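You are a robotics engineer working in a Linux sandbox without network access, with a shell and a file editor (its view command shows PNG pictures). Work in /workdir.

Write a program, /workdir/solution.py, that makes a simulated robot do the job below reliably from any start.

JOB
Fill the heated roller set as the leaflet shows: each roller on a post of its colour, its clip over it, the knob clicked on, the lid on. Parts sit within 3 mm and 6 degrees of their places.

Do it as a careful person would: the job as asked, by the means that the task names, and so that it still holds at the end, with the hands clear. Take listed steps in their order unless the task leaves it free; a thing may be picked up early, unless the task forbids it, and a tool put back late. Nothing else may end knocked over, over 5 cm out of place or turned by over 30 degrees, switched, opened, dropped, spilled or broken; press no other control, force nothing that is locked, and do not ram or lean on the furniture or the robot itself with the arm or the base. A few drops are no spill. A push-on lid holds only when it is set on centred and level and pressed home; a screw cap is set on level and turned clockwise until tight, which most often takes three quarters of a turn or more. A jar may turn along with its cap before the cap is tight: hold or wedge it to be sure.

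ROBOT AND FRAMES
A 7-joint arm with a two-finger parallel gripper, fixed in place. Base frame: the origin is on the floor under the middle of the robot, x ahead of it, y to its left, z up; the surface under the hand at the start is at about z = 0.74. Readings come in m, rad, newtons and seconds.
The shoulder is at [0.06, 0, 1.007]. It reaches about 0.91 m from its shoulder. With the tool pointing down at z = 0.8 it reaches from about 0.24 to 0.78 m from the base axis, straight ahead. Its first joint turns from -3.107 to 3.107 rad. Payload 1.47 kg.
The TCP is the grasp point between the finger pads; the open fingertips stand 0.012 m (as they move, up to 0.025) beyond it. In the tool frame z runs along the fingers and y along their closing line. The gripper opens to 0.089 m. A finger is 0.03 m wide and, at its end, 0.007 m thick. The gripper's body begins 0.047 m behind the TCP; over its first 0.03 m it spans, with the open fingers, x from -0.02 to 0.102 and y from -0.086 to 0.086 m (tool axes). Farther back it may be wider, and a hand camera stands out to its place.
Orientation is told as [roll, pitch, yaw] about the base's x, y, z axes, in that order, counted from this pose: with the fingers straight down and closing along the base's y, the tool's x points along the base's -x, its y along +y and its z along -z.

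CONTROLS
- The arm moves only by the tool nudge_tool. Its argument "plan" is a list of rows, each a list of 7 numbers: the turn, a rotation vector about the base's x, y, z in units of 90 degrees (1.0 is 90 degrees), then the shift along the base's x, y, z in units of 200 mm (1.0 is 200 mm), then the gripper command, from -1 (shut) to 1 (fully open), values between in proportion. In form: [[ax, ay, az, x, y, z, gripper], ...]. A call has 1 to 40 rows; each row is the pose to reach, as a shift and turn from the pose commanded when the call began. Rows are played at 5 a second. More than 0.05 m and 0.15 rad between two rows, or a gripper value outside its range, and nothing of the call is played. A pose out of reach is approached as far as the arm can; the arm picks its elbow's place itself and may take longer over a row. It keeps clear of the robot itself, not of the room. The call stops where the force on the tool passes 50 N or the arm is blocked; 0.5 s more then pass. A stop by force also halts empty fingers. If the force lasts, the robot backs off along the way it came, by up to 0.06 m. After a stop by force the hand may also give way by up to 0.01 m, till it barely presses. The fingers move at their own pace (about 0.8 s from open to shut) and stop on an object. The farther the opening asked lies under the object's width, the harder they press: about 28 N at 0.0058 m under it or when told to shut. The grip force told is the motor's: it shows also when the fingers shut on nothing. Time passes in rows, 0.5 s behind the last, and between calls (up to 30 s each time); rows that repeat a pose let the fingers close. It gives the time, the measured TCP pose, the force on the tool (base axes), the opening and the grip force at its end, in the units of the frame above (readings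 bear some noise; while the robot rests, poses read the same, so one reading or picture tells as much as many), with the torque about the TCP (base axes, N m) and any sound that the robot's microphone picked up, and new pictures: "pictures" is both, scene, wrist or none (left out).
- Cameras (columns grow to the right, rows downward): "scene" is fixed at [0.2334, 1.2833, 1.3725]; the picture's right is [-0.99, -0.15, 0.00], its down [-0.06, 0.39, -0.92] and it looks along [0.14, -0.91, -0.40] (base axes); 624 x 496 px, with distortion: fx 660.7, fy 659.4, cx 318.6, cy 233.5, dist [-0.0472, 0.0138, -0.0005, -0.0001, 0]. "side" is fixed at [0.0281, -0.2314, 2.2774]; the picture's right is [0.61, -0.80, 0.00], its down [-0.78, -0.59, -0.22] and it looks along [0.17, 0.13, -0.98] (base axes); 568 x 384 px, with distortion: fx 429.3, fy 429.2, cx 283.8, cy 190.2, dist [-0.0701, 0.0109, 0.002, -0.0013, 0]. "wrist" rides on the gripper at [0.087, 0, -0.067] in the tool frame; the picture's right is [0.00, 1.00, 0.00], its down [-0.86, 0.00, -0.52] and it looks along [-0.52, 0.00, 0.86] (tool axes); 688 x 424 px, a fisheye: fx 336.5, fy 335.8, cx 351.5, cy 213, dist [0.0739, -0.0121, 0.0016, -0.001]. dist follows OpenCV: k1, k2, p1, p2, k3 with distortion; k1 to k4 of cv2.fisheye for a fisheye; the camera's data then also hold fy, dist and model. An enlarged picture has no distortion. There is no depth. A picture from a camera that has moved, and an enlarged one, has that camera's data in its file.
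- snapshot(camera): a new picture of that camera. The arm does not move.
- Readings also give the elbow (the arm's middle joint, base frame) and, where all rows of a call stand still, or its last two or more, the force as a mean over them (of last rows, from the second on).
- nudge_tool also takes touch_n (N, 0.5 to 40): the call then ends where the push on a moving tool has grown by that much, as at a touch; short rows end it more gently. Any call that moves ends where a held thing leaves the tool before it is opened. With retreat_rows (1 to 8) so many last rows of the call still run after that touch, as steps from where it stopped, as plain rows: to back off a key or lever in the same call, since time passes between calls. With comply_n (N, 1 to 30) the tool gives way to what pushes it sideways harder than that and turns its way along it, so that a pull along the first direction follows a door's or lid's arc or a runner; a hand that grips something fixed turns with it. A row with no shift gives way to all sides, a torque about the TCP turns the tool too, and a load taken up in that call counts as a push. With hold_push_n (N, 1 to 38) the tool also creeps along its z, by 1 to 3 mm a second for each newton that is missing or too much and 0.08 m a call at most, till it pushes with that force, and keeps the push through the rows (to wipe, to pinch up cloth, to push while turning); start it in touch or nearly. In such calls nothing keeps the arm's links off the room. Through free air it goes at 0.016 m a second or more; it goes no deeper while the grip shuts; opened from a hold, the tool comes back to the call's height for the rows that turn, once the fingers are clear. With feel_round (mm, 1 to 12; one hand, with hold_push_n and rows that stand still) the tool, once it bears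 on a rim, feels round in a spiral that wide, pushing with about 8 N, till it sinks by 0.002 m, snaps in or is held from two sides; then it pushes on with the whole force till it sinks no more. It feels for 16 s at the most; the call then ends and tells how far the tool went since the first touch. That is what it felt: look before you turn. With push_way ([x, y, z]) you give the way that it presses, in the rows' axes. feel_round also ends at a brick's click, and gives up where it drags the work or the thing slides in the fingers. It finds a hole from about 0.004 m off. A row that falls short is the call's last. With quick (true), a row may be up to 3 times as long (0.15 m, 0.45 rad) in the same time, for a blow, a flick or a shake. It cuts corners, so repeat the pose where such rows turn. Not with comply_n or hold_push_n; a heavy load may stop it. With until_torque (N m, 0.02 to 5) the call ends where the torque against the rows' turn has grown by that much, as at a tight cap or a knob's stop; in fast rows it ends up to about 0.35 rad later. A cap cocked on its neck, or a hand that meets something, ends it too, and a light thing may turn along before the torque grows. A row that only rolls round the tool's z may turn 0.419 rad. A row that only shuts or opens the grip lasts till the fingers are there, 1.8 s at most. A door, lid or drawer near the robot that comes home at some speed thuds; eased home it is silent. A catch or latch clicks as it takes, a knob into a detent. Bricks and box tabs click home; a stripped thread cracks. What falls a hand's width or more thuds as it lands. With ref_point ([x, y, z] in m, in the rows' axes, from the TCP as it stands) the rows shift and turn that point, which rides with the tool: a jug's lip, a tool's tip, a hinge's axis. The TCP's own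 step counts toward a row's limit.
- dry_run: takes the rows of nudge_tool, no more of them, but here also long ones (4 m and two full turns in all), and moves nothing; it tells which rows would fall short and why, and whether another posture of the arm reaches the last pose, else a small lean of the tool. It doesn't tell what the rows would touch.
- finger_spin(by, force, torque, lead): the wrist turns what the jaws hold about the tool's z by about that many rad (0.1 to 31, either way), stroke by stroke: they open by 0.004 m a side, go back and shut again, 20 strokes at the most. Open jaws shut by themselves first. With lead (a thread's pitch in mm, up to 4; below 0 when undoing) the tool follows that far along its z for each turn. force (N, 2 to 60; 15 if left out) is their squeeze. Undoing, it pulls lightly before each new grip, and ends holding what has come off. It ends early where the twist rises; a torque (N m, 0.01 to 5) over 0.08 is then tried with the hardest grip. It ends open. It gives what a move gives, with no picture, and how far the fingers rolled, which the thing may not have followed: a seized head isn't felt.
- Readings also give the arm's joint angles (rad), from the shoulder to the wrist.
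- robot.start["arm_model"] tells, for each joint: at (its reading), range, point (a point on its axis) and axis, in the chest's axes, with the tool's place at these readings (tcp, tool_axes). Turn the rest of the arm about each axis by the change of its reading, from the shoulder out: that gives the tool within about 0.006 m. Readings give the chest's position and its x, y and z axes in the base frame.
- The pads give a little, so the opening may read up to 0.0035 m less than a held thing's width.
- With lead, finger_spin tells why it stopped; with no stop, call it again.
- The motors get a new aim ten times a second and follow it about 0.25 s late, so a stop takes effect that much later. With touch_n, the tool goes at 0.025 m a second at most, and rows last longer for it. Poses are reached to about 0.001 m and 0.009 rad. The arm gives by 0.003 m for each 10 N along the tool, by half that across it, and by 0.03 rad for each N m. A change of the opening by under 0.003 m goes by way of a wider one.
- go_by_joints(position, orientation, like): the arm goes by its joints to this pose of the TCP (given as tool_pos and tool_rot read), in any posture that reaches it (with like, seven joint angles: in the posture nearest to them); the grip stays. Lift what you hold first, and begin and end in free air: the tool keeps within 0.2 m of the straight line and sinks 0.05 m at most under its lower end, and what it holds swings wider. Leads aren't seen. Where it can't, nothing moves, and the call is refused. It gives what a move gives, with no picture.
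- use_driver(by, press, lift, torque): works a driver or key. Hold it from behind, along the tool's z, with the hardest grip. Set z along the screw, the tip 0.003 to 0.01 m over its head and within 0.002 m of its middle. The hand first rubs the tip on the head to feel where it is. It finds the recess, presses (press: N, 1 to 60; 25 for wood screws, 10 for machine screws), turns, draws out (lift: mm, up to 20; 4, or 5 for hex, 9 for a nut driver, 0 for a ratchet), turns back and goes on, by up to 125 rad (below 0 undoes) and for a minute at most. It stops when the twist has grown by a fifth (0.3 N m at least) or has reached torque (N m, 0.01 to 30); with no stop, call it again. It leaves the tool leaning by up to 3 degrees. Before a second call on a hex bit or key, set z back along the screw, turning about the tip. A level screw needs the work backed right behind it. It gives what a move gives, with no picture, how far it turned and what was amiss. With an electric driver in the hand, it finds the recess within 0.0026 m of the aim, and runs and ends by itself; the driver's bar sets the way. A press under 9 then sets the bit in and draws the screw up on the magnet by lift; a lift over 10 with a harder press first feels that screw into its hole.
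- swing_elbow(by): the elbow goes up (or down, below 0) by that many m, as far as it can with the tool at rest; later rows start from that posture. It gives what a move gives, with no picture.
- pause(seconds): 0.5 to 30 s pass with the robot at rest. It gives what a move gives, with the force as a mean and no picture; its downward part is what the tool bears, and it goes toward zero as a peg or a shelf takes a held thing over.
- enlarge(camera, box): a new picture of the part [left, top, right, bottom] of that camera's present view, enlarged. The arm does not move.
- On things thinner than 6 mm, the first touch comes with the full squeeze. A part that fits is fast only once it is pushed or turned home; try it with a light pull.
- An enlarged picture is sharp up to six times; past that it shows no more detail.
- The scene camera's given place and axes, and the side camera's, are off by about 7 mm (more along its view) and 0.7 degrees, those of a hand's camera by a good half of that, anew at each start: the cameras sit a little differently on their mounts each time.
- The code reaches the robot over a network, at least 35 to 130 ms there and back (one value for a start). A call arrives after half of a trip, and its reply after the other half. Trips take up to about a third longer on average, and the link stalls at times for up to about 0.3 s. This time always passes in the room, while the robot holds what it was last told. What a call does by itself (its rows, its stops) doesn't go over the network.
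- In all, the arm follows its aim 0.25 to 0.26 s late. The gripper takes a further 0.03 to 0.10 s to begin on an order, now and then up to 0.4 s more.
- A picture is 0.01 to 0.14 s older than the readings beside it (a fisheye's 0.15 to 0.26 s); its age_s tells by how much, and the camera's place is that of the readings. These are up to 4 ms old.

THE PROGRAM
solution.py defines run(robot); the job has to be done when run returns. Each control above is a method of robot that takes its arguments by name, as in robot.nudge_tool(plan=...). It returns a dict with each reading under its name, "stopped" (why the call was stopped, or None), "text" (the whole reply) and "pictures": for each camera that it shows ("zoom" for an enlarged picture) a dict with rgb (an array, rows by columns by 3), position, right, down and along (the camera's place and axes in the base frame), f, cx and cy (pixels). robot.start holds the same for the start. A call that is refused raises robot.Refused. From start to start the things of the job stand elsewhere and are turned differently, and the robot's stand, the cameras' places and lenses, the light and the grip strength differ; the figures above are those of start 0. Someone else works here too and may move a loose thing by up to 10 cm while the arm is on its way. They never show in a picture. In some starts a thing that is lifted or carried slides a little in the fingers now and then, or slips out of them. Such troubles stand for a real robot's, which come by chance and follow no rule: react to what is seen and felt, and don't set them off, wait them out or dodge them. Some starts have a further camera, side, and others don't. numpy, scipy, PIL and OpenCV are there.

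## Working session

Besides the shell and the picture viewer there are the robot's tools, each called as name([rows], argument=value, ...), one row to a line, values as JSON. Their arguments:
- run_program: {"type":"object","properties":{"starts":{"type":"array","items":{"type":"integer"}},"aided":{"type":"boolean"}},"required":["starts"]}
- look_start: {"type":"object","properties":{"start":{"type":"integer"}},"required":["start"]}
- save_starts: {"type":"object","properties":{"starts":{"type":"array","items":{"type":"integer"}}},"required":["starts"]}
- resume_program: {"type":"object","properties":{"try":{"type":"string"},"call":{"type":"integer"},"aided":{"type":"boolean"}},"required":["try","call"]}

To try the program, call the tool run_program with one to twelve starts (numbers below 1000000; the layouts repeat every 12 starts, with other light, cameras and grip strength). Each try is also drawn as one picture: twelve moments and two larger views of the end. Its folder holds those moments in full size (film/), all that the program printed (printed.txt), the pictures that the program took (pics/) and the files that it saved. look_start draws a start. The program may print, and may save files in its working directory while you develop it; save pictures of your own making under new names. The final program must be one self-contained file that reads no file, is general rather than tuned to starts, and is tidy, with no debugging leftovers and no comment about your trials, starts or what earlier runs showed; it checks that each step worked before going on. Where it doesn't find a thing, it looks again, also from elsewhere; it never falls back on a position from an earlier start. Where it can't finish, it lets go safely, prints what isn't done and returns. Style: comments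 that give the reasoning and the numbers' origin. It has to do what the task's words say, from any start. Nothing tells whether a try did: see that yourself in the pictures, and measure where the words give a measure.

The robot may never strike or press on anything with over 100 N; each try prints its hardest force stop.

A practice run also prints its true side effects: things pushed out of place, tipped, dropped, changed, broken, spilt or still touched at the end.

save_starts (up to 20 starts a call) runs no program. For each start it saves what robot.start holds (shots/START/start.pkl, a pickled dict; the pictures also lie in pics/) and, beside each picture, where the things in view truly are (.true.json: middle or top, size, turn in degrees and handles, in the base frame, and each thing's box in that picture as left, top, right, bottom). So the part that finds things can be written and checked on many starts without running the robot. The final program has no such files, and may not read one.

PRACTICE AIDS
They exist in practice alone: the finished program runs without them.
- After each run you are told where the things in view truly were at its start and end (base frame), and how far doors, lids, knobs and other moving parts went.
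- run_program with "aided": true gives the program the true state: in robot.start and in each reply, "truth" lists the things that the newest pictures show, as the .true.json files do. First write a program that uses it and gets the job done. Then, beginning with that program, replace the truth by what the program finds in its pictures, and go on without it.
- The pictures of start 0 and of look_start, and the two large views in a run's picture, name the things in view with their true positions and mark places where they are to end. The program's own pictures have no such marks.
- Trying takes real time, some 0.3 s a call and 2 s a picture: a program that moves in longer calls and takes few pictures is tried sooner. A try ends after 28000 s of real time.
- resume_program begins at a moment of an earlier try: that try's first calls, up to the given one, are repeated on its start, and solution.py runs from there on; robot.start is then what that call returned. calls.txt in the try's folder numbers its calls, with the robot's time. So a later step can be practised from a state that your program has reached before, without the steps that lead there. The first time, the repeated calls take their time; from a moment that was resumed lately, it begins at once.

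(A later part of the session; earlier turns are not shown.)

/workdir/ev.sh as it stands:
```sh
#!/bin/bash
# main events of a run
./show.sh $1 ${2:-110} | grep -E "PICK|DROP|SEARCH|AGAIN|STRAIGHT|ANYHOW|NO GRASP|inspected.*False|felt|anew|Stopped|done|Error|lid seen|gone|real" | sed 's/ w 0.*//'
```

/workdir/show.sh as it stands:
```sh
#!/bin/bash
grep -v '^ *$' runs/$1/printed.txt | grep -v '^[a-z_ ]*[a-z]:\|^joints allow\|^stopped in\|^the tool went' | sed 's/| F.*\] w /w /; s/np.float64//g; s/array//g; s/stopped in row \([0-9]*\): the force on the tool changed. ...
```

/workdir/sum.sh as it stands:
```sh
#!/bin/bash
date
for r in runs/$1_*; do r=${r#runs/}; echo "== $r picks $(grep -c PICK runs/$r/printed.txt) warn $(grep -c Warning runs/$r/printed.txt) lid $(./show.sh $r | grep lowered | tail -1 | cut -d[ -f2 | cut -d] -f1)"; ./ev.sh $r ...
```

run_program(starts=[30,31,32,33,34,35])

```text
start 30: the program ran to its end; ended at 356 s after 246 calls; force stops 0; side effects: hr large0 on the floor; picture: runs/027_start30/film.png
truly, at the start (base frame, m): roller heater middle [0.528, 0.394, 0.79], turned -46.0 degrees; small heated roller middle [0.456, 0.505, 0.77], turned -98.0 degrees; small roller clip middle [0.827, 0.023, 0.776], turned 26.0 degrees; small heated roller middle [0.261, 0.397, 0.779], turned 30.0 degrees; small roller clip middle [0.465, 0.166, 0.768], turned 102.0 degrees; small heated roller middle [0.464, 0.774, 0.771], turned 103.0 degrees; small roller clip middle [0.653, 0.279, 0.768], turned -130.0 degrees; medium heated roller middle [0.44, 0.239, 0.771], turned -122.0 degrees; medium roller clip middle [0.656, -0.011, 0.776], turned 80.0 degrees; medium heated roller middle [0.346, 0.568, 0.779], turned -168.0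 degrees; medium roller clip middle [0.598, 0.199, 0.755], turned -40.0 degrees; medium heated roller middle [0.223, 0.806, 0.771], turned -33.0 degrees; medium roller clip middle [0.71, -0.131, 0.755], turned 143.0 degrees; large heated roller middle [0.318, 0.275, 0.771], turned 18.0 degrees; large roller clip middle [0.154, 0.503, 0.776], turned -115.0 degrees; large heated roller middle [0.153, 0.705, 0.771], turned 132.0 degrees
truly, at the end (base frame, m): roller heater middle [0.528, 0.394, 0.79], turned -46.0 degrees; small heated roller middle [0.456, 0.505, 0.77], turned -98.0 degrees; small roller clip middle [0.827, 0.023, 0.776], turned 26.0 degrees; small heated roller middle [0.261, 0.397, 0.779], turned 30.0 degrees; small roller clip middle [0.465, 0.166, 0.768], turned 102.0 degrees; small heated roller middle [0.464, 0.774, 0.771], turned 103.0 degrees; small roller clip middle [0.653, 0.279, 0.768], turned -130.0 degrees; medium heated roller middle [0.44, 0.239, 0.771], turned -122.0 degrees; medium roller clip middle [0.656, -0.011, 0.776], turned 80.0 degrees; medium heated roller middle [0.346, 0.568, 0.779], turned -168.0 degrees; medium roller clip middle [0.598, 0.199, 0.755], turned -40.0 degrees; medium heated roller middle [0.223, 0.806, 0.771], turned -33.0 degrees; medium roller clip middle [0.71, -0.131, 0.755], turned 143.0 degrees; large heated roller middle [0.308, 0.231, 0.018], turned -11.0 degrees; large roller clip middle [0.154, 0.503, 0.776], turned -115.0 degrees; large heated roller middle [0.576, 0.442, 0.819], turned 64.0 degrees

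start 31: the program ran to its end; ended at 876 s after 589 calls; force stops 0; side effects: none; picture: runs/027_start31/film.png
truly, at the start (base frame, m): roller heater middle [0.363, 0.266, 0.79], turned -141.0 degrees; small heated roller middle [0.001, 0.662, 0.771], turned 146.0 degrees; small roller clip middle [0.616, 0.032, 0.776], turned 127.0 degrees; small heated roller middle [0.03, 0.518, 0.779], turned -178.0 degrees; small roller clip middle [0.64, -0.143, 0.768], turned -9.0 degrees; small heated roller middle [0.056, 0.411, 0.771], turned 82.0 degrees; small roller clip middle [0.494, 0.371, 0.768], turned -55.0 degrees; medium heated roller middle [0.339, 0.675, 0.771], turned 79.0 degrees; medium roller clip middle [0.566, -0.077, 0.776], turned -97.0 degrees; medium heated roller middle [-0.077, 0.584, 0.771], turned -35.0 degrees; medium roller clip middle [0.475, -0.028, 0.768], turned -118.0 degrees; medium heated roller middle [0.123, 0.47, 0.779], turned -36.0 degrees; medium roller clip middle [0.595, 0.326, 0.755], turned -56.0 degrees; large heated roller middle [0.398, 0.478, 0.771], turned 124.0 degrees; large roller clip middle [0.247, 0.783, 0.768], turned 114.0 degrees; large heated roller middle [0.165, 0.311, 0.771], turned 155.0 degrees
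truly, at the end (base frame, m): roller heater middle [0.363, 0.266, 0.79], turned -141.0 degrees; small heated roller middle [0.391, 0.326, 0.819], turned 114.0 degrees; small roller clip middle [0.348, 0.287, 0.816], turned -141.0 degrees; small heated roller middle [0.298, 0.25, 0.819], turned 142.0 degrees; small roller clip middle [0.299, 0.248, 0.816], turned -140.0 degrees; small heated roller middle [0.345, 0.288, 0.819], turned 8.0 degrees; small roller clip middle [0.392, 0.325, 0.816], turned -141.0 degrees; medium heated roller middle [0.326, 0.215, 0.819], turned -7.0 degrees; medium roller clip middle [0.327, 0.213, 0.816], turned -141.0 degrees; medium heated roller middle [0.42, 0.291, 0.819], turned -151.0 degrees; medium roller clip middle [0.375, 0.251, 0.816], turned -141.0 degrees; medium heated roller middle [0.373, 0.253, 0.819], turned -108.0 degrees; medium roller clip middle [0.421, 0.29, 0.816], turned 39.0 degrees; large heated roller middle [0.452, 0.251, 0.819], turned 110.0 degrees; large roller clip middle [0.455, 0.247, 0.816], turned -141.0 degrees; large heated roller middle [0.359, 0.176, 0.819], turned 129.0 degrees

start 32: the program ran to its end; ended at 870 s after 554 calls; force stops 0; side effects: none; picture: runs/027_start32/film.png
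truly, at the start (base frame, m): roller heater middle [0.451, 0.359, 0.79], turned 59.0 degrees; small heated roller middle [0.153, 0.46, 0.779], turned 49.0 degrees; small roller clip middle [0.517, 0.119, 0.776], turned 113.0 degrees; small heated roller middle [0.184, 0.529, 0.779], turned 21.0 degrees; small roller clip middle [0.74, -0.052, 0.768], turned -151.0 degrees; small heated roller middle [0.166, 0.65, 0.779], turned -141.0 degrees; small roller clip middle [0.38, 0.206, 0.768], turned -162.0 degrees; medium heated roller middle [0.127, 0.745, 0.771], turned 130.0 degrees; medium roller clip middle [0.305, 0.264, 0.768], turned -179.0 degrees; medium heated roller middle [0.241, 0.603, 0.779], turned 139.0 degrees; medium roller clip middle [0.459, 0.062, 0.768], turned -118.0 degrees; medium heated roller middle [0.121, 0.494, 0.779], turned -133.0 degrees; medium roller clip middle [0.575, 0.005, 0.776], turned -149.0 degrees; large heated roller middle [0.055, 0.738, 0.771], turned -128.0 degrees; large roller clip middle [0.432, 0.53, 0.757], turned -127.0 degrees; large heated roller middle [0.023, 0.674, 0.771], turned -103.0 degrees
truly, at the end (base frame, m): roller heater middle [0.451, 0.359, 0.79], turned 59.0 degrees; small heated roller middle [0.507, 0.396, 0.819], turned 48.0 degrees; small roller clip middle [0.474, 0.344, 0.816], turned 58.0 degrees; small heated roller middle [0.475, 0.344, 0.819], turned -14.0 degrees; small roller clip middle [0.504, 0.398, 0.816], turned 59.0 degrees; small heated roller middle [0.444, 0.293, 0.819], turned -171.0 degrees; small roller clip middle [0.441, 0.294, 0.816], turned 58.0 degrees; medium heated roller middle [0.406, 0.316, 0.819], turned 46.0 degrees; medium roller clip middle [0.403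, 0.316, 0.816], turned 59.0 degrees; medium heated roller middle [0.468, 0.419, 0.819], turned 84.0 degrees; medium roller clip middle [0.435, 0.369, 0.816], turned 59.0 degrees; medium heated roller middle [0.437, 0.367, 0.819], turned -156.0 degrees; medium roller clip middle [0.465, 0.421, 0.816], turned 59.0 degrees; large heated roller middle [0.424, 0.445, 0.819], turned 162.0 degrees; large roller clip middle [0.42, 0.447, 0.816], turned -121.0 degrees; large heated roller middle [0.393, 0.394, 0.819], turned -3.0 degrees

start 33: the program ran to its end; ended at 353 s after 246 calls; force stops 0; side effects: none; picture: runs/027_start33/film.png
truly, at the start (base frame, m): roller heater middle [0.414, -0.155, 0.79], turned -93.0 degrees; small heated roller middle [0.423, 0.265, 0.779], turned 79.0 degrees; small roller clip middle [0.474, -0.677, 0.768], turned 30.0 degrees; small heated roller middle [0.263, 0.05, 0.771], turned 103.0 degrees; small roller clip middle [0.382, -0.437, 0.776], turned 108.0 degrees; small heated roller middle [0.33, -0.012, 0.771], turned -75.0 degrees; small roller clip middle [0.3, -0.653, 0.768], turned -50.0 degrees; medium heated roller middle [0.606, -0.12, 0.771], turned -99.0 degrees; medium roller clip middle [0.481, -0.346, 0.776], turned -125.0 degrees; medium heated roller middle [0.449, 0.347, 0.771], turned 27.0 degrees; medium roller clip middle [0.456, -0.507, 0.776], turned -11.0 degrees; medium heated roller middle [0.724, 0.199, 0.771], turned 144.0 degrees; medium roller clip middle [0.44, -0.433, 0.776], turned 54.0 degrees; large heated roller middle [0.425, 0.072, 0.779], turned 91.0 degrees; large roller clip middle [0.275, 0.207, 0.757], turned 0.0 degrees; large heated roller middle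 [0.486, 0.283, 0.779], turned 8.0 degrees
truly, at the end (base frame, m): roller heater middle [0.414, -0.155, 0.79], turned -93.0 degrees; small heated roller middle [0.423, 0.265, 0.779], turned 79.0 degrees; small roller clip middle [0.474, -0.677, 0.768], turned 30.0 degrees; small heated roller middle [0.263, 0.05, 0.771], turned 103.0 degrees; small roller clip middle [0.382, -0.437, 0.776], turned 108.0 degrees; small heated roller middle [0.33, -0.012, 0.771], turned -75.0 degrees; small roller clip middle [0.3, -0.653, 0.768], turned -50.0 degrees; medium heated roller middle [0.606, -0.12, 0.771], turned -99.0 degrees; medium roller clip middle [0.481, -0.346, 0.776], turned -125.0 degrees; medium heated roller middle [0.449, 0.347, 0.771], turned 27.0 degrees; medium roller clip middle [0.456, -0.507, 0.776], turned -11.0 degrees; medium heated roller middle [0.737, 0.187, 0.771], turned 138.0 degrees; medium roller clip middle [0.44, -0.433, 0.776], turned 54.0 degrees; large heated roller middle [0.482, -0.158, 0.819], turned 12.0 degrees; large roller clip middle [0.275, 0.207, 0.757], turned 0.0 degrees; large heated roller middle [0.485, -0.099, 0.819], turned -60.0 degrees

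start 34: the program ran to its end; ended at 1484 s after 1054 calls; force stops 0; side effects: none; picture: runs/027_start34/film.png
truly, at the start (base frame, m): roller heater middle [0.487, -0.1, 0.79], turned -88.0 degrees; small heated roller middle [0.32, 0.307, 0.779], turned -120.0 degrees; small roller clip middle [0.398, -0.6, 0.768], turned -41.0 degrees; small heated roller middle [0.334, 0.403, 0.771], turned 74.0 degrees; small roller clip middle [0.406, -0.509, 0.776], turned 99.0 degrees; small heated roller middle [0.286, -0.004, 0.771], turned 70.0 degrees; small roller clip middle [0.437, -0.234, 0.752], turned -10.0 degrees; medium heated roller middle [0.436, 0.435, 0.771], turned 96.0 degrees; medium roller clip middle [0.493, -0.241, 0.768], turned -5.0 degrees; medium heated roller middle [0.419, 0.193, 0.779], turned 101.0 degrees; medium roller clip middle [0.339, -0.077, 0.768], turned 164.0 degrees; medium heated roller middle [0.262, 0.218, 0.771], turned -77.0 degrees; medium roller clip middle [0.418, -0.367, 0.776], turned 27.0 degrees; large heated roller middle [0.31, 0.088, 0.779], turned -41.0 degrees; large roller clip middle [0.578, 0.293, 0.776], turned 118.0 degrees; large heated roller middle [0.488, 0.221, 0.779], turned -174.0 degrees
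truly, at the end (base frame, m): roller heater middle [0.487, -0.1, 0.79], turned -88.0 degrees; small heated roller middle [0.458, -0.101, 0.819], turned -148.0 degrees; small roller clip middle [0.46, -0.101, 0.816], turned -88.0 degrees; small heated roller middle [0.456, -0.041, 0.819], turned 17.0 degrees; small roller clip middle [0.458, -0.041, 0.816], turned -88.0 degrees; small heated roller middle [0.46, -0.16, 0.819], turned -34.0 degrees; small roller clip middle [0.462, -0.159, 0.816], turned 91.0 degrees; medium heated roller middle [0.506, -0.159, 0.819], turned 20.0 degrees; medium roller clip middle [0.506, -0.099, 0.816], turned -89.0 degrees; medium heated roller middle [0.503, -0.099, 0.819], turned 46.0 degrees; medium roller clip middle [0.503, -0.039, 0.816], turned -88.0 degrees; medium heated roller middle [0.501, -0.039, 0.819], turned -104.0 degrees; medium roller clip middle [0.51, -0.159, 0.816], turned -89.0 degrees; large heated roller middle [0.553, -0.038, 0.819], turned -35.0 degrees; large roller clip middle [0.561, -0.158, 0.816], turned 91.0 degrees; large heated roller middle [0.554, -0.097, 0.819], turned -135.0 degrees

start 35: the program ran to its end; ended at 968 s after 650 calls; force stops 0; side effects: none; picture: runs/027_start35/film.png
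truly, at the start (base frame, m): roller heater middle [0.476, 0.266, 0.79], turned -46.0 degrees; small heated roller middle [0.359, 0.51, 0.779], turned 49.0 degrees; small roller clip middle [0.488, -0.052, 0.752], turned 125.0 degrees; small heated roller middle [0.308, 0.305, 0.771], turned -82.0 degrees; small roller clip middle [0.428, 0.106, 0.768], turned 24.0 degrees; small heated roller middle [0.144, 0.404, 0.779], turned 137.0 degrees; small roller clip middle [0.404, 0.038, 0.768], turned 129.0 degrees; medium heated roller middle [0.165, 0.291, 0.771], turned 64.0 degrees; medium roller clip middle [0.813, -0.086, 0.755], turned -144.0 degrees; medium heated roller middle [0.128, 0.613, 0.771], turned 19.0 degrees; medium roller clip middle [0.661, -0.015, 0.776], turned -143.0 degrees; medium heated roller middle [0.437, 0.56, 0.755], turned -47.0 degrees; medium roller clip middle [0.684, 0.254, 0.768], turned 62.0 degrees; large heated roller middle [0.026, 0.414, 0.771], turned 121.0 degrees; large roller clip middle [0.374, 0.445, 0.776], turned 146.0 degrees; large heated roller middle [0.317, 0.617, 0.779], turned -166.0 degrees
truly, at the end (base frame, m): roller heater middle [0.476, 0.266, 0.79], turned -46.0 degrees; small heated roller middle [0.497, 0.203, 0.819], turned -16.0 degrees; small roller clip middle [0.416, 0.29, 0.816], turned -46.0 degrees; small heated roller middle [0.455, 0.247, 0.819], turned -119.0 degrees; small roller clip middle [0.5, 0.205, 0.816], turned -46.0 degrees; small heated roller middle [0.414, 0.29, 0.819], turned 58.0 degrees; small roller clip middle [0.456, 0.249, 0.816], turned -46.0 degrees; medium heated roller middle [0.488, 0.278, 0.819], turned 59.0 degrees; medium roller clip middle [0.531, 0.238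, 0.816], turned 130.0 degrees; medium heated roller middle [0.447, 0.321, 0.819], turned -64.0 degrees; medium roller clip middle [0.45, 0.322, 0.816], turned -46.0 degrees; medium heated roller middle [0.529, 0.235, 0.819], turned -151.0 degrees; medium roller clip middle [0.49, 0.28, 0.816], turned -47.0 degrees; large heated roller middle [0.566, 0.27, 0.819], turned 22.0 degrees; large roller clip middle [0.568, 0.272, 0.816], turned -46.0 degrees; large heated roller middle [0.483, 0.356, 0.819], turned -150.0 degrees
```

```bash
cd /workdir && ./sum.sh 027
```

```text
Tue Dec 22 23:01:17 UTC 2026
== 027_start30 picks 3 warn 0 lid  0.9 -0.9  0.8
60 113.4   anew 0.51 0.51 [-0.6 -0.4 -0.4]
63 118.7 DROPPED [0.319 0.277 0.948] 
64 120.1 SEARCH [0.3193 0.2766 0.9482]
124 211.3 inspected purple roller 0.06 False
124 211.3 SEARCH None
165 256.3 SEARCH None
205 304.2 SEARCH None
Stopped: a purple roller wasn't found
Not done: purple roller (1), purple clip (3), teal roller (3), teal cl
== 027_start31 picks 20 warn 0 lid -1.1 -0.3  0.1
165 269.0   anew 0.38 0.38 [ 0.5 -0.2  0.2]
451 715.6 STRAIGHTEN 1.0386080303263994
465 733.5 STRAIGHTEN 1.037618095652978
All done.
== 027_start32 picks 21 warn 0 lid  1.1 -0.5  0.5
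152 264.3 felt [-0.1  1.8  0.9] 
416 703.2 felt [-1.4  1.5  0.2] 
All done.
== 027_start33 picks 3 warn 0 lid  0.4  0.9 -0. 
85 149.0 DROPPED [0.613 0.167 0.949] thud
86 150.2 SEARCH [0.613  0.1672 0.9486]
125 206.4 inspected purple roller 0.06 False
125 206.4 SEARCH None
165 254.8 SEARCH None
205 301.2 SEARCH None
Stopped: a purple roller wasn't found
Not done: purple roller (1), purple clip (3), teal roller (3), teal cl
== 027_start34 picks 31 warn 0 lid  1.1 -0.  -1.1
126 208.0 DROPPED [0.58  0.295 0.936] 
127 209.4 SEARCH [0.5799 0.2946 0.9357]
145 235.1   anew 0.3 0.3 [ 0.6 -0.6  0.2]
280 457.7   anew 0.0 0.01 [33.3 -1.  -2.8]
280 457.7 SEARCH [ 0.49213624 -0.2433884   0.76971795]
299 483.7   anew 0.35 0.35 [ 0.   0.7 -1.7]
559 878.0 felt [ 4.9  8.6 15.5] 
566 903.1 felt [-2.4  2.9 15.8] 
567 904.2 ANYHOW
616 960.8   anew 0.26 0.86 [ 2.5  2.5 -6.9]
725 1096.9 felt [-1.4 -1.7  8. ] 
732 1122.6 felt [-5.   0.7  7.7] 
Stopped: a knob couldn't be put on
Not done: knob (1), lid (1)
== 027_start35 picks 22 warn 0 lid  2.3  0.3 -0.2
137 229.5   anew 0.51 0.52 [-0.5  0.2  0.6]
146 257.0 felt [ 2.4  4.1 -0.4] 
154 264.8 STRAIGHTEN 2.4259842824780353
320 525.8   anew 0.23 0.93 [ 0.2  0.2 -0.2]
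344 562.2 STRAIGHTEN 1.741328419750689
477 767.6 inspected pink clip 0.06 False
477 767.6 SEARCH None
533 843.7 felt [1.7 2.8 0.7] 
All done.
```

```bash
cd /workdir && ls && wc -l src/*.py && ./sum.sh 027
```

```text
b1.py
b1x.py
b2.py
b3.py
build.sh
cal.pkl
cal0.py
cal_wrist.pkl
cal_zoom.pkl
calls.py
d1.sh
dev.py
ed.py
ev.sh
exp1.py
g.py
ln.sh
logs.py
mk.py
mkres.py
mont.py
old_ring.py
pics
runs
shots
show.sh
solution.py
src
src_v1
start0
sum.sh
t1.py
t2.py
t3.py
t4.py
t5.py
t6.py
t7.py
t8.py
t9.py
tab0.pkl
tab1.pkl
tab10.pkl
tab11.pkl
tab2.pkl
tab3.pkl
tab4.pkl
tab5.pkl
tab6.pkl
tab7.pkl
tab8.pkl
tab9.pkl
u1.py
u10.py
u11.py
u12.py
u13.py
u14.py
u15.py
u16.py
u17.py
u18.py
u19.py
u2.py
u20.py
u21.py
u22.py
u23.py
u24.py
u25.py
u26.py
u27.py
u28.py
u29.py
u3.py
u30.py
u31.py
u4.py
u5.py
u6.py
u7.py
u8.py
u9.py
v
   142 src/a_base.py
   307 src/b_shape.py
   509 src/c_view.py
   230 src/d_world.py
   273 src/e_plan.py
   121 src/f_arm.py
   466 src/g_job.py
    20 src/rec.py
    36 src/x1.py
    30 src/x2.py
    24 src/x3.py
    30 src/x9.py
  2188 total
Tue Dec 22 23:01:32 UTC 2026
== 027_start30 picks 3 warn 0 lid  0.9 -0.9  0.8
60 113.4   anew 0.51 0.51 [-0.6 -0.4 -0.4]
63 118.7 DROPPED [0.319 0.277 0.948] 
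64 120.1 SEARCH [0.3193 0.2766 0.9482]
124 211.3 inspected purple roller 0.06 False
124 211.3 SEARCH None
165 256.3 SEARCH None
205 304.2 SEARCH None
Stopped: a purple roller wasn't found
Not done: purple roller (1), purple clip (3), teal roller (3), teal cl
== 027_start31 picks 20 warn 0 lid -1.1 -0.3  0.1
165 269.0   anew 0.38 0.38 [ 0.5 -0.2  0.2]
451 715.6 STRAIGHTEN 1.0386080303263994
465 733.5 STRAIGHTEN 1.037618095652978
All done.
== 027_start32 picks 21 warn 0 lid  1.1 -0.5  0.5
152 264.3 felt [-0.1  1.8  0.9] 
416 703.2 felt [-1.4  1.5  0.2] 
All done.
== 027_start33 picks 3 warn 0 lid  0.4  0.9 -0. 
85 149.0 DROPPED [0.613 0.167 0.949] thud
86 150.2 SEARCH [0.613  0.1672 0.9486]
125 206.4 inspected purple roller 0.06 False
125 206.4 SEARCH None
165 254.8 SEARCH None
205 301.2 SEARCH None
Stopped: a purple roller wasn't found
Not done: purple roller (1), purple clip (3), teal roller (3), teal cl
== 027_start34 picks 31 warn 0 lid  1.1 -0.  -1.1
126 208.0 DROPPED [0.58  0.295 0.936] 
127 209.4 SEARCH [0.5799 0.2946 0.9357]
145 235.1   anew 0.3 0.3 [ 0.6 -0.6  0.2]
280 457.7   anew 0.0 0.01 [33.3 -1.  -2.8]
280 457.7 SEARCH [ 0.49213624 -0.2433884   0.76971795]
299 483.7   anew 0.35 0.35 [ 0.   0.7 -1.7]
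559 878.0 felt [ 4.9  8.6 15.5] 
566 903.1 felt [-2.4  2.9 15.8] 
567 904.2 ANYHOW
616 960.8   anew 0.26 0.86 [ 2.5  2.5 -6.9]
725 1096.9 felt [-1.4 -1.7  8. ] 
732 1122.6 felt [-5.   0.7  7.7] 
Stopped: a knob couldn't be put on
Not done: knob (1), lid (1)
== 027_start35 picks 22 warn 0 lid  2.3  0.3 -0.2
137 229.5   anew 0.51 0.52 [-0.5  0.2  0.6]
146 257.0 felt [ 2.4  4.1 -0.4] 
154 264.8 STRAIGHTEN 2.4259842824780353
320 525.8   anew 0.23 0.93 [ 0.2  0.2 -0.2]
344 562.2 STRAIGHTEN 1.741328419750689
477 767.6 inspected pink clip 0.06 False
477 767.6 SEARCH None
533 843.7 felt [1.7 2.8 0.7] 
All done.
```

```bash
cd /workdir && cat src/g_job.py
```

```text
# ---------------------------------------------------------------- the job

class Stuck(Exception):
    """The job can't go on."""


class Job:
    def __init__(self, robot):
        self.arm, self.rng = Arm(robot), np.random.default_rng(0)
        self.table = None
        self.failed_grasps = []  # poses of the tool
        self.seats_in_doubt = False  # whether a seat that counts as free may be filled
        self.askew = set()  # the seats whose clips weren't straight when last seen

    def log(self, *words):  #D
        arm = self.arm  #D
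        print(arm.robot._n, arm.reply["time"], *words, "| F", arm.reply["wrist_force"], "w", arm.width, arm.reply["stopped"] or "", flush=True)  #D

    def to_do(self):
        return [seat for seat in SEATS if not self.table or seat not in self.table.filled]

    # ------------------------------------------------------------ getting about

    def rise(self, speed=0.15):
        arm = self.arm
        pose = aloft(arm.aim, bulk(arm.width, arm.held))
        if pose.p[2] > arm.aim.p[2] + 0.005:
            arm.move(pose, speed=speed)

    def travel(self, pose, posture=None):
        """Goes to a pose by way of the cruising height. False if it can't be reached."""
        arm, goal = self.arm, self.arm.model.solve(pose, posture, 0.15 if posture is None else 0.05)
        if goal is None:
            return False
        if near(arm.aim, pose, 0.03, 0.2):
            return arm.move(pose)
        self.rise()
        if self.table:
            for via in Planner(arm, self.table).route(goal, bulk(arm.width, arm.held)):
                self.log("via", np.round(via, 2))  #D
                arm.swing(arm.model.forward(via)[0], via)
        return arm.swing(pose, goal)

    # ------------------------------------------------------------ looking

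    def survey(self, offset=0.0):
        """Pictures of all that the arm can reach, from two arcs 0.48 above the table."""
        arm, views = self.arm, []
        stations = list(enumerate(np.radians(np.arange(-80, 101, 15)) + offset))
        for n, bearing in stations[::1 if arm.model.bearing(arm.tool.p) < 0.2 else -1]:
            radius, lean = (0.44, 0.45) if n % 2 else (0.62, 0.66)
            R = tool_axes(np.pi + bearing, lean)
            eye = arm.model.shoulder * [1, 1, 0] + radius * heading(bearing) + (TABLE + 0.48) * UP
            if self.travel(Pose(R, eye - R @ arm.camera.mount.p)):
                views.append(arm.overview())
        return views

    def look_round(self, place):
        """Pictures of one part of the table, from four sides."""
        arm, views = self.arm, []
        bearing = arm.model.bearing(place)
        away = np.clip(np.linalg.norm((place - arm.model.shoulder)[:2]), 0.42, 0.64)
        for out, aside in ((-0.02, 0.13), (0.1, 0.06), (0.1, -0.06), (-0.02, -0.13)):
            eye = arm.model.shoulder * [1, 1, 0] + turn(bearing * UP) @ [away + out, aside, TABLE + 0.4]
            ahead = np.arctan2((place - eye) @ heading(bearing), 0.4)
            R = tool_axes(np.pi + bearing, np.clip(0.4 + ahead, 0.15, 1.0))
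            if self.travel(Pose(R, eye - R @ arm.camera.mount.p)):
                views.append(arm.overview())
        return views

    def close_ups(self, point, distance, lean, frame):
        """Enlarged pictures of a point that take in the points of `frame`: each from another side,
        the nearest side first."""
        arm = self.arm
        for yaw in yaw_of(arm.tool) + np.pi + np.array([0, 1.6, -1.6, 3.1, 0.8, -0.8, 2.4, -2.4]):
            if self.travel(aloft(arm.viewpoint(point, distance, yaw, lean), bulk(arm.width, arm.held))):
                if not arm.held and arm.opening < OPEN:
                    arm.move(opening=OPEN)
                yield arm.close_up(frame)

    def get_to_know(self):
        """Finds the heater, calibrates the camera on it, then finds all else."""
        arm, views = self.arm, []
        arm.move(arm.aim.shifted(UP * max(TABLE + 0.38 - arm.aim.p[2], 0)), opening=OPEN)  # over the leaflet
        for offset in (0.0, -0.65, 0.65):
            views += self.survey(offset)
            spotted = [spot_heater(view, view.pose.p, 0.25, TABLE + DECK_HEIGHT, np.arange(0, 2 * np.pi, 0.1))
                       for view in views[-13:]]
            heater, score = max(spotted, key=lambda pair: pair[1], default=(None, 0))
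            self.log("heater", score)  #D
            if score < 0.3:
                continue
            close = []
            for yaw, lean, distance in ((2.6, 0, 0.26), (1.3, 0.6, 0.24), (0, -0.1, 0.27), (-1.3, 0.43, 0.32), (-2.6, 0, 0.3)):
                if self.travel(arm.viewpoint(heater.p, distance, arm.model.bearing(heater.p) + np.pi + yaw, lean)):
                    close.append(arm.close_up(heater.p + 0.11 * heading(np.arange(12) * np.pi / 6)))
            arm.camera.balance(close + best_views(views, heater.p, 1), heater)
            for view in views:
                view.forget()
            heater, error = calibrate(arm.camera, heater, close + best_views(views, heater.p, 7))
            self.log("calibrated", round(error, 5), np.round(heater.p, 4), round(np.degrees(yaw_of(heater)), 2))  #D
            arm.robot.note("cal", (arm.camera.gain, arm.camera.error.R, arm.camera.error.p, heater.R, heater.p))  #D
            if error < 0.0005:
                self.table = Table(heater, views, self.rng)
                return
        raise Stuck("the heater wasn't found")

    def search(self, place=None):
        """Takes stock anew, round one place or everywhere."""
        self.log("SEARCH", place)  #D
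        self.rise()
        self.arm.move(opening=OPEN)
        if place is None:
            self.table.take_stock(self.survey(self.rng.uniform(-0.26, 0.26)))
        else:
            self.table.take_stock(self.look_round(place), place, 0.3)

    def find_heater_again(self):
        """For a heater that has been moved: looks up to 0.15 round its last place."""
        table = self.table
        around = table.heater.p + 0.25 * heading(np.arange(12) * np.pi / 6)
        for view in self.close_ups(table.heater.p, 0.42, GAZE_LEAN, around):
            pose, score = spot_heater(view, table.heater.p, 0.15, table.heater.p[2], np.arange(0, 2 * np.pi, 0.05))
            self.log("HEATER AGAIN", score, pose.p)  #D
            if score > 0.1:
                table.move_heater(refine(pose, [DECK], [view], (0.016, 0.01, 0.005), 3 * ON_TABLE)[0])
                if pose := table.fit_heater([view], self.arm.held):
                    return table.move_heater(pose)
        raise Stuck("the heater is no longer to be seen")

    def look_down_on(self, seat):
        """Pictures of the deck from straight above a seat. Each one brings the heater's pose up to
        date, for it slides a little as parts are put on."""
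        table = self.table
        for just_found in (False, True):
            frame = table.heater.out(DECK.pose.out((DECK.shape.half + 0.015) * CORNERS))
            foot = table.heater.out(seat.pose.p * [1, 1, 0])
            for view in self.close_ups(foot, 0.25, GAZE_LEAN, frame):
                pose = table.fit_heater([view], self.arm.held)
                if not (pose or just_found):
                    break
                table.move_heater(pose or table.heater)
                self.arm.robot.note("down", (table.heater.R, table.heater.p, SEATS.index(seat), [SEATS.index(s) for s in table.filled]))  #D
                yield view
            self.find_heater_again()

    def inspect(self, seat):
        """The roller or clip as it sits on its seat, or None if looks from several sides show none."""
        table, seen = self.table, None
        table.mark(seat, True)
        for view in itertools.islice(self.look_down_on(seat), 3 if seat.kind == "clip" else 2):
            part = table.seated(seat)
            if seat.kind == "clip":
                top = part.pose.out((part.shape.radius + 0.006) * part.shape.arc + part.shape.half * UP)
                seen = locate_on_roller(part, self.arm.close_up(top))
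            else:
                marked, unmarked = coverage(part, [view], [])
                seen = part if marked > 3 * unmarked else None  # the bare disc would fill under half of it
            if seen:
                break
        self.log("inspected", seat, seat.pose.p[0], bool(seen))  #D
        table.mark(seat, bool(seen))
        return seen

    def look_closely(self, thing):
        """A loose thing as it shows from just above it, or None if it isn't there."""
        others = self.table.others(thing)
        views = [self.arm.close_up(thing.pose.out((thing.shape.half + 0.012) * CORNERS))]
        seen = settle(thing, views, others, (0.005, 0.003, 0.0015, 0.001))
        if seen.match < 0.55:
            anew = recognise(views, thing.colour, (thing.kind,), thing.pose.p, others, self.rng)
            self.log("  anew", round(seen.match, 2), round(anew.match, 2), np.round((anew.pose.p - thing.pose.p) * 1e3, 1))  #D
            seen = anew if anew.match > seen.match + 0.15 else seen
        if seen.pose.R[:, 2] @ thing.pose.R[:, 2] < 0:
            seen.pose = seen.pose @ Pose(END_OVER_END)
        self.log("look", np.round((seen.pose.p - thing.pose.p) * 1e3, 1), np.round(np.degrees(rotvec_of(seen.pose.R @ thing.pose.R.T)), 1), round(seen.match, 2))  #D
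        self.arm.robot.note("look", (seen.kind, seen.colour, seen.pose.R, seen.pose.p, thing.pose.R, thing.pose.p))  #D
        return seen if seen.match > 0.15 else None

    # ------------------------------------------------------------ taking a part

    def hover(self, thing, grasp):
        """Brings the open fingers to 0.015 above a thing."""
        pose, hand = thing.pose @ grasp.tool, bulk(grasp.opening)
        over = thing.cloud()[:, 2].max() + 0.015 - pose.out(hand)[:, 2].min()
        return (self.travel(aloft(pose, hand), grasp.posture)
                and self.arm.move(pose.shifted(over * UP), opening=grasp.opening, touch_n=5))

    def grip(self, thing, grasp):
        """Lowers the fingers round a thing and shuts them. True if they stop at its width."""
        arm, pose = self.arm, thing.pose @ grasp.tool
        arm.move(pose.shifted((arm.aim.p - pose.p - 0.005) * UP), pose, touch_n=5)
        self.log("down", np.round((arm.tool.p - pose.p) * 1e3, 1))  #D
        if np.linalg.norm(arm.tool.p - pose.p) > 0.005:
            return False
        arm.move(opening=0)
        self.log("shut", np.round((arm.tool.p - pose.p) * 1e3, 1), round(grasp.width, 4))  #D
        if abs(arm.width - grasp.width) > 0.005:
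            arm.move(opening=grasp.opening)
            return False
        return True

    def pick(self, thing, grasp):
        """True when the part is in the hand."""
        arm, table = self.arm, self.table
        self.log("PICK", thing, np.round(thing.pose.p, 3), "tilt", round(np.degrees(thing.tilt())), "hand", round(np.degrees(angle_between((thing.pose @ grasp.tool).R[:, 2], -UP))), "cost", round(grasp.cost, 2), round(grasp.opening, 3))  #D
        arrived = self.hover(thing, grasp)
        seen = self.look_closely(thing) if arrived else None
        table.loose.remove(thing)
        if seen and not near(seen.pose, thing.pose, 0.005, 0.17):
            table.loose.append(seen)  # the grasp has to be chosen anew
            return False
        if seen and self.grip(seen, grasp):
            arm.held = seen.at(arm.tool.inverse() @ seen.pose)
            arm.held.pose.p[1] = 0  # the pads centre it
            return True
        if seen or not arrived:
            self.failed_grasps.append(thing.pose @ grasp.tool)
        self.search(thing.pose.p)
        return False

    # ------------------------------------------------------------ putting it down

    def let_go(self, opening):
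        self.arm.held = None
        self.arm.move(opening=opening)
        self.rise(0.1)

    def carry_to(self, landing):
        """Brings the held part over its landing. Gives the tool's pose for setting it down there, or
        None if the part has slid, or the heater moved, so far that the landing must be chosen anew."""
        arm, table, before = self.arm, self.table, self.arm.held
        above, heater = aloft(landing.pose @ before.pose.inverse(), bulk(arm.width, before)), table.heater
        if not self.travel(above, landing.posture):
            return None
        if landing.seat and before.kind != "lid":  # the lid hides the heater
            pose = table.fit_heater([arm.overview()], before)
            if not (pose and near(pose, heater, 0.003, 0.03)):
                next(self.look_down_on(landing.seat), None)
                if not (near(table.heater, heater, 0.001, 0.01) and self.travel(above, landing.posture)):
                    return None
        around = arm.tool.out(before.pose.out((before.shape.half + 0.01) * CORNERS))
        view = arm.overview() if before.kind == "lid" else arm.close_up(around)
        arm.held = locate_in_hand(before, view, table.others(), self.rng)
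        self.log("in hand", np.round((arm.held.pose.p - before.pose.p) * 1e3, 1), np.round(np.degrees(rotvec_of(arm.held.pose.R @ before.pose.R.T)), 1), round(arm.held.match, 2))  #D
        arm.robot.note("held", (before.kind, before.colour, arm.held.pose.R, arm.held.pose.p, before.pose.R, before.pose.p, table.heater.R, table.heater.p, [SEATS.index(s) for s in table.filled]))  #D
        return landing.pose @ arm.held.pose.inverse() if near(arm.held.pose, before.pose, 0.005, 0.07) else None

    def lower(self, goal, force):
        """Goes straight down on a pose till the push is this hard. It aims past the pose, since the
        arm gives by 0.3 mm a newton. Tells how far above the pose it ended."""
        arm, past = self.arm, 0.002 + 0.0003 * force
        arm.move(goal.shifted((arm.aim.p - goal.p - 0.01) * UP), goal.shifted(-past * UP), touch_n=force)
        self.log("lowered", np.round((arm.tool.p - goal.p) * 1e3, 1), arm.sounds[-12:])  #D
        return arm.tool.p[2] - goal.p[2]

    def seat_part(self, goal):
        """Puts the held part on its seat, feeling for the way in if it bears on a rim. True if it
        went all the way down. Over about 15 N, parts would slide in the fingers."""
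        arm = self.arm
        rim = 0.02 if arm.held.colour == "dark" else 0.07  # shaft and deck are 0.01 high, rollers 0.062
        if 0.003 < self.lower(goal, 10) < rim:
            arm.move(hold=5, hold_push_n=10, feel_round=3, push_way=[0, 0, -1])
            self.log("felt", np.round((arm.tool.p - goal.p) * 1e3, 1), arm.sounds[-12:])  #D
        return arm.tool.p[2] - goal.p[2] < 0.005

    def press(self, seat):
        """Presses the knob or the lid home with the shut fingers. Tells how far it then stands proud."""
        arm, part = self.arm, self.table.seated(seat)
        top, hand = part.pose.out(part.shape.half * UP), arm.aim.out(bulk(0.0))
        goal = arm.aim.shifted(top - hand[hand[:, 2] < hand[:, 2].min() + 0.001].mean(0))
        arm.move(arm.aim.shifted(UP * max(goal.p[2] + 0.02 - arm.aim.p[2], 0)))
        arm.move(opening=0)
        proud = self.lower(goal, 20)
        arm.move(goal.shifted(0.02 * UP), speed=0.1)
        return proud

    def set_on_table(self, goal, opening):
        arm = self.arm
        self.lower(goal, 5)
        pose = arm.tool @ arm.held.pose
        part = arm.held.at(top_up(pose) if arm.held.colour in COLOURS else pose)
        self.let_go(opening)
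        self.table.loose.append(part)

    def deliver(self, width, tries):
        """Brings the held part to a seat, which it gives. Where the grasp doesn't suit one, or so
        many tries have failed, it sets the part on the table to be taken anew."""
        arm = self.arm
        for _ in range(7):
            self.rise()
            landing = Planner(arm, self.table).landing(arm.held, width, seats=tries > 0)
            self.log("landing", landing and (round(landing.cost, 2), landing.seat and landing.seat.pose.p[0], np.round(landing.pose.p, 3)))  #D
            if landing is None:
                break
            goal = self.carry_to(landing)
            if goal and not landing.seat:
                return self.set_on_table(goal, width + 0.016)
            if goal and self.seat_part(goal):
                self.let_go(width + LET_GO)
                return landing.seat
            if goal:
                tries, self.seats_in_doubt = tries - 1, True
                if arm.held.kind == "knob" and not tries:  # then its hole is at the other end
                    arm.held = arm.held.at(arm.held.pose @ Pose(END_OVER_END))
        return self.put_down_anyhow()

    def put_down_anyhow(self):
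        """Lowers the held part on a free spot with the hand upright, however it hangs in the fingers."""
        arm = self.arm
        self.log("ANYHOW")  #D
        points = bulk(arm.width, arm.held)
        for spot in Planner(arm, self.table).spots:
            if self.travel(aloft(Pose(tool_axes(np.pi + arm.model.bearing(spot)), spot), points)):
                break
        self.set_on_table(arm.aim.shifted((TABLE - arm.aim.out(points)[:, 2].min()) * UP), OPEN)

    # ------------------------------------------------------------ checking

    def check_clip(self, seat, degrees):
        """Sees that a clip is on, and sets it right if it is off by over 2.3 mm or so many degrees.
        That leaves room for the picture's own error within the 3 mm and 6 degrees allowed."""
        arm, table = self.arm, self.table
        for _ in range(3):
            clip = self.inspect(seat)
            if not clip or near(clip.pose, table.seated(seat).pose, 0.0023, np.radians(degrees)):
                return self.askew.discard(seat)
            self.askew.add(seat)
            table.mark(seat, False)
            grasp = Planner(arm, table).grasp(clip)
            table.mark(seat, True)
            self.log("STRAIGHTEN", grasp and grasp.cost)  #D
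            if grasp and self.hover(clip, grasp) and self.grip(clip, grasp):
                arm.move(table.heater @ seat.pose @ grasp.tool)
                self.let_go(grasp.width + LET_GO)

    def press_home(self, seat):
        """The knob is on when it has clicked, the lid when its handle is as low as it should be: with
        one side on the deck, that stands 4 mm higher. Otherwise the part counts as loose again."""
        proud, home = 0.0, seat.kind == "knob" and self.arm.clicked
        for _ in range(2):
            if not home:
                proud = self.press(seat)
                home = self.arm.clicked if seat.kind == "knob" else abs(proud) < 0.003
        self.table.mark(seat, home)
        if not home:
            self.table.loose.append(seat.at(self.table.seated(seat).pose.shifted(proud * UP)))

    def check_heater_for(self, part):
        """A part may be on the heater without that being known: it may have fallen onto it."""
        table, self.seats_in_doubt = self.table, False
        if part.colour in COLOURS:
            for seat in table.free_seats(part):
                self.inspect(seat)
        elif part.kind == "lid" and table.missing(part):
            top = table.heater.p + 0.1 * UP
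            views = list(itertools.islice(self.close_ups(top, 0.32, -0.15, top + 0.2 * CORNERS), 4))
            if lid := views and find_fallen_lid(views, table.heater, self.rng):
                table.loose.append(lid)

    def check_rows(self):
        """True if all nine clips are still on, and so the rollers in them."""
        for seat in SEATS:
            if seat.kind == "clip":
                self.check_clip(seat, 4.0)
        return self.to_do()[0].colour == "dark"

    # ------------------------------------------------------------ the steps

    def choose(self, things, seats=True):
        """The one of these things that is best to take, and the grasp for it; or None."""
        planner, options = Planner(self.arm, self.table), []
        for thing in things:
            shunned = [pose.R for pose in self.failed_grasps if np.linalg.norm(pose.p - thing.pose.p) < 0.05]
            if grasp := planner.grasp(thing, shunned, seats):
                options.append((thing, grasp))
        return min(options, key=lambda option: option[1].cost, default=None)

    def move_part(self, thing, grasp, tries):
        """Takes a part, brings it to a seat or a free spot, and sees how that went."""
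        arm, table = self.arm, self.table
        try:
            seat = self.pick(thing, grasp) and self.deliver(grasp.width, tries)
        except Dropped:
            self.log("DROPPED", np.round(arm.tool.p, 3), arm.sounds[-8:])  #D
            place = arm.tool.p
            self.let_go(grasp.width + LET_GO)
            if np.linalg.norm((place - table.heater.p)[:2]) < 0.12 + 0.12 * (thing.kind == "lid"):
                self.check_heater_for(thing)
            return self.search(place)
        if not seat:
            return
        if seat.kind == "roller":
            self.inspect(seat)
        elif seat.kind == "clip":
            self.check_clip(seat, 3.3)
        else:
            self.press_home(seat)

    def advance(self, part):
        """Does the next thing toward seating a part of this sort."""
        table = self.table
        candidates = [thing for thing in table.loose if part.like(thing)]
        # A lid that has struck the clips may have turned them. It goes back on the table till they are checked.
        tries = int(table.lid_is_off()) if part.kind == "lid" else 2
        if not candidates:
            self.check_heater_for(part)
            for _ in range(3):
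                if not table.free_seats(part) or any(map(part.like, table.loose)):
                    return
                self.search()
            if not any(map(part.like, table.loose)):
                raise Stuck(f"a {part} wasn't found")
        elif choice := self.choose(candidates, seats=tries > 0):
            self.move_part(*choice, tries)
            if self.seats_in_doubt:
                self.check_heater_for(part)
        else:  # hemmed in: clear a neighbour away, or else look at it anew
            self.log("NO GRASP", part)  #D
            place = candidates[0].pose.p
            neighbours = [t for t in table.loose if t not in candidates and t.whole()[-1].distance(place) < 0.07]
            if choice := self.choose(neighbours, seats=False):
                self.move_part(*choice, tries=0)
            else:
                table.loose.remove(candidates[0])
                self.search(place)

    def work(self):
        """Goes through the leaflet's steps, and no farther than one that can't be done."""
        self.get_to_know()
        efforts = collections.Counter()
        while self.to_do():
            part = self.to_do()[0]
            efforts[str(part)] += 1
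            if efforts[str(part)] > (10 if part.colour == "dark" else 22):
                raise Stuck(f"a {part} couldn't be put on")
            if part.colour != "dark" or not self.table.lid_is_off() or self.check_rows():
                self.advance(part)

    def finish(self):
        """Leaves the hand empty and well above everything."""
        arm = self.arm
        try:
            if arm.held:
                self.put_down_anyhow()
        except Dropped:
            self.let_go(OPEN)
        self.rise()
        arm.move(arm.aim.shifted(0.06 * UP), opening=OPEN)


def run(robot):
    robot = _Rec(robot)  #D
    job = Job(robot)
    try:
        job.work()
    except (Stuck, robot.Refused) as trouble:
        print("Stopped:", trouble)
    except Exception:  #D
        import traceback; print(traceback.format_exc())  #D
    job.finish()
    left = collections.Counter([str(seat) for seat in job.to_do()] + [f"{seat} set straight" for seat in job.askew])
    print("Not done: " + ", ".join(f"{name} ({count})" for name, count in left.items()) if left else "All done.")
    print("real", _tm.time() - robot._t0, " " * 3000)  #D
```

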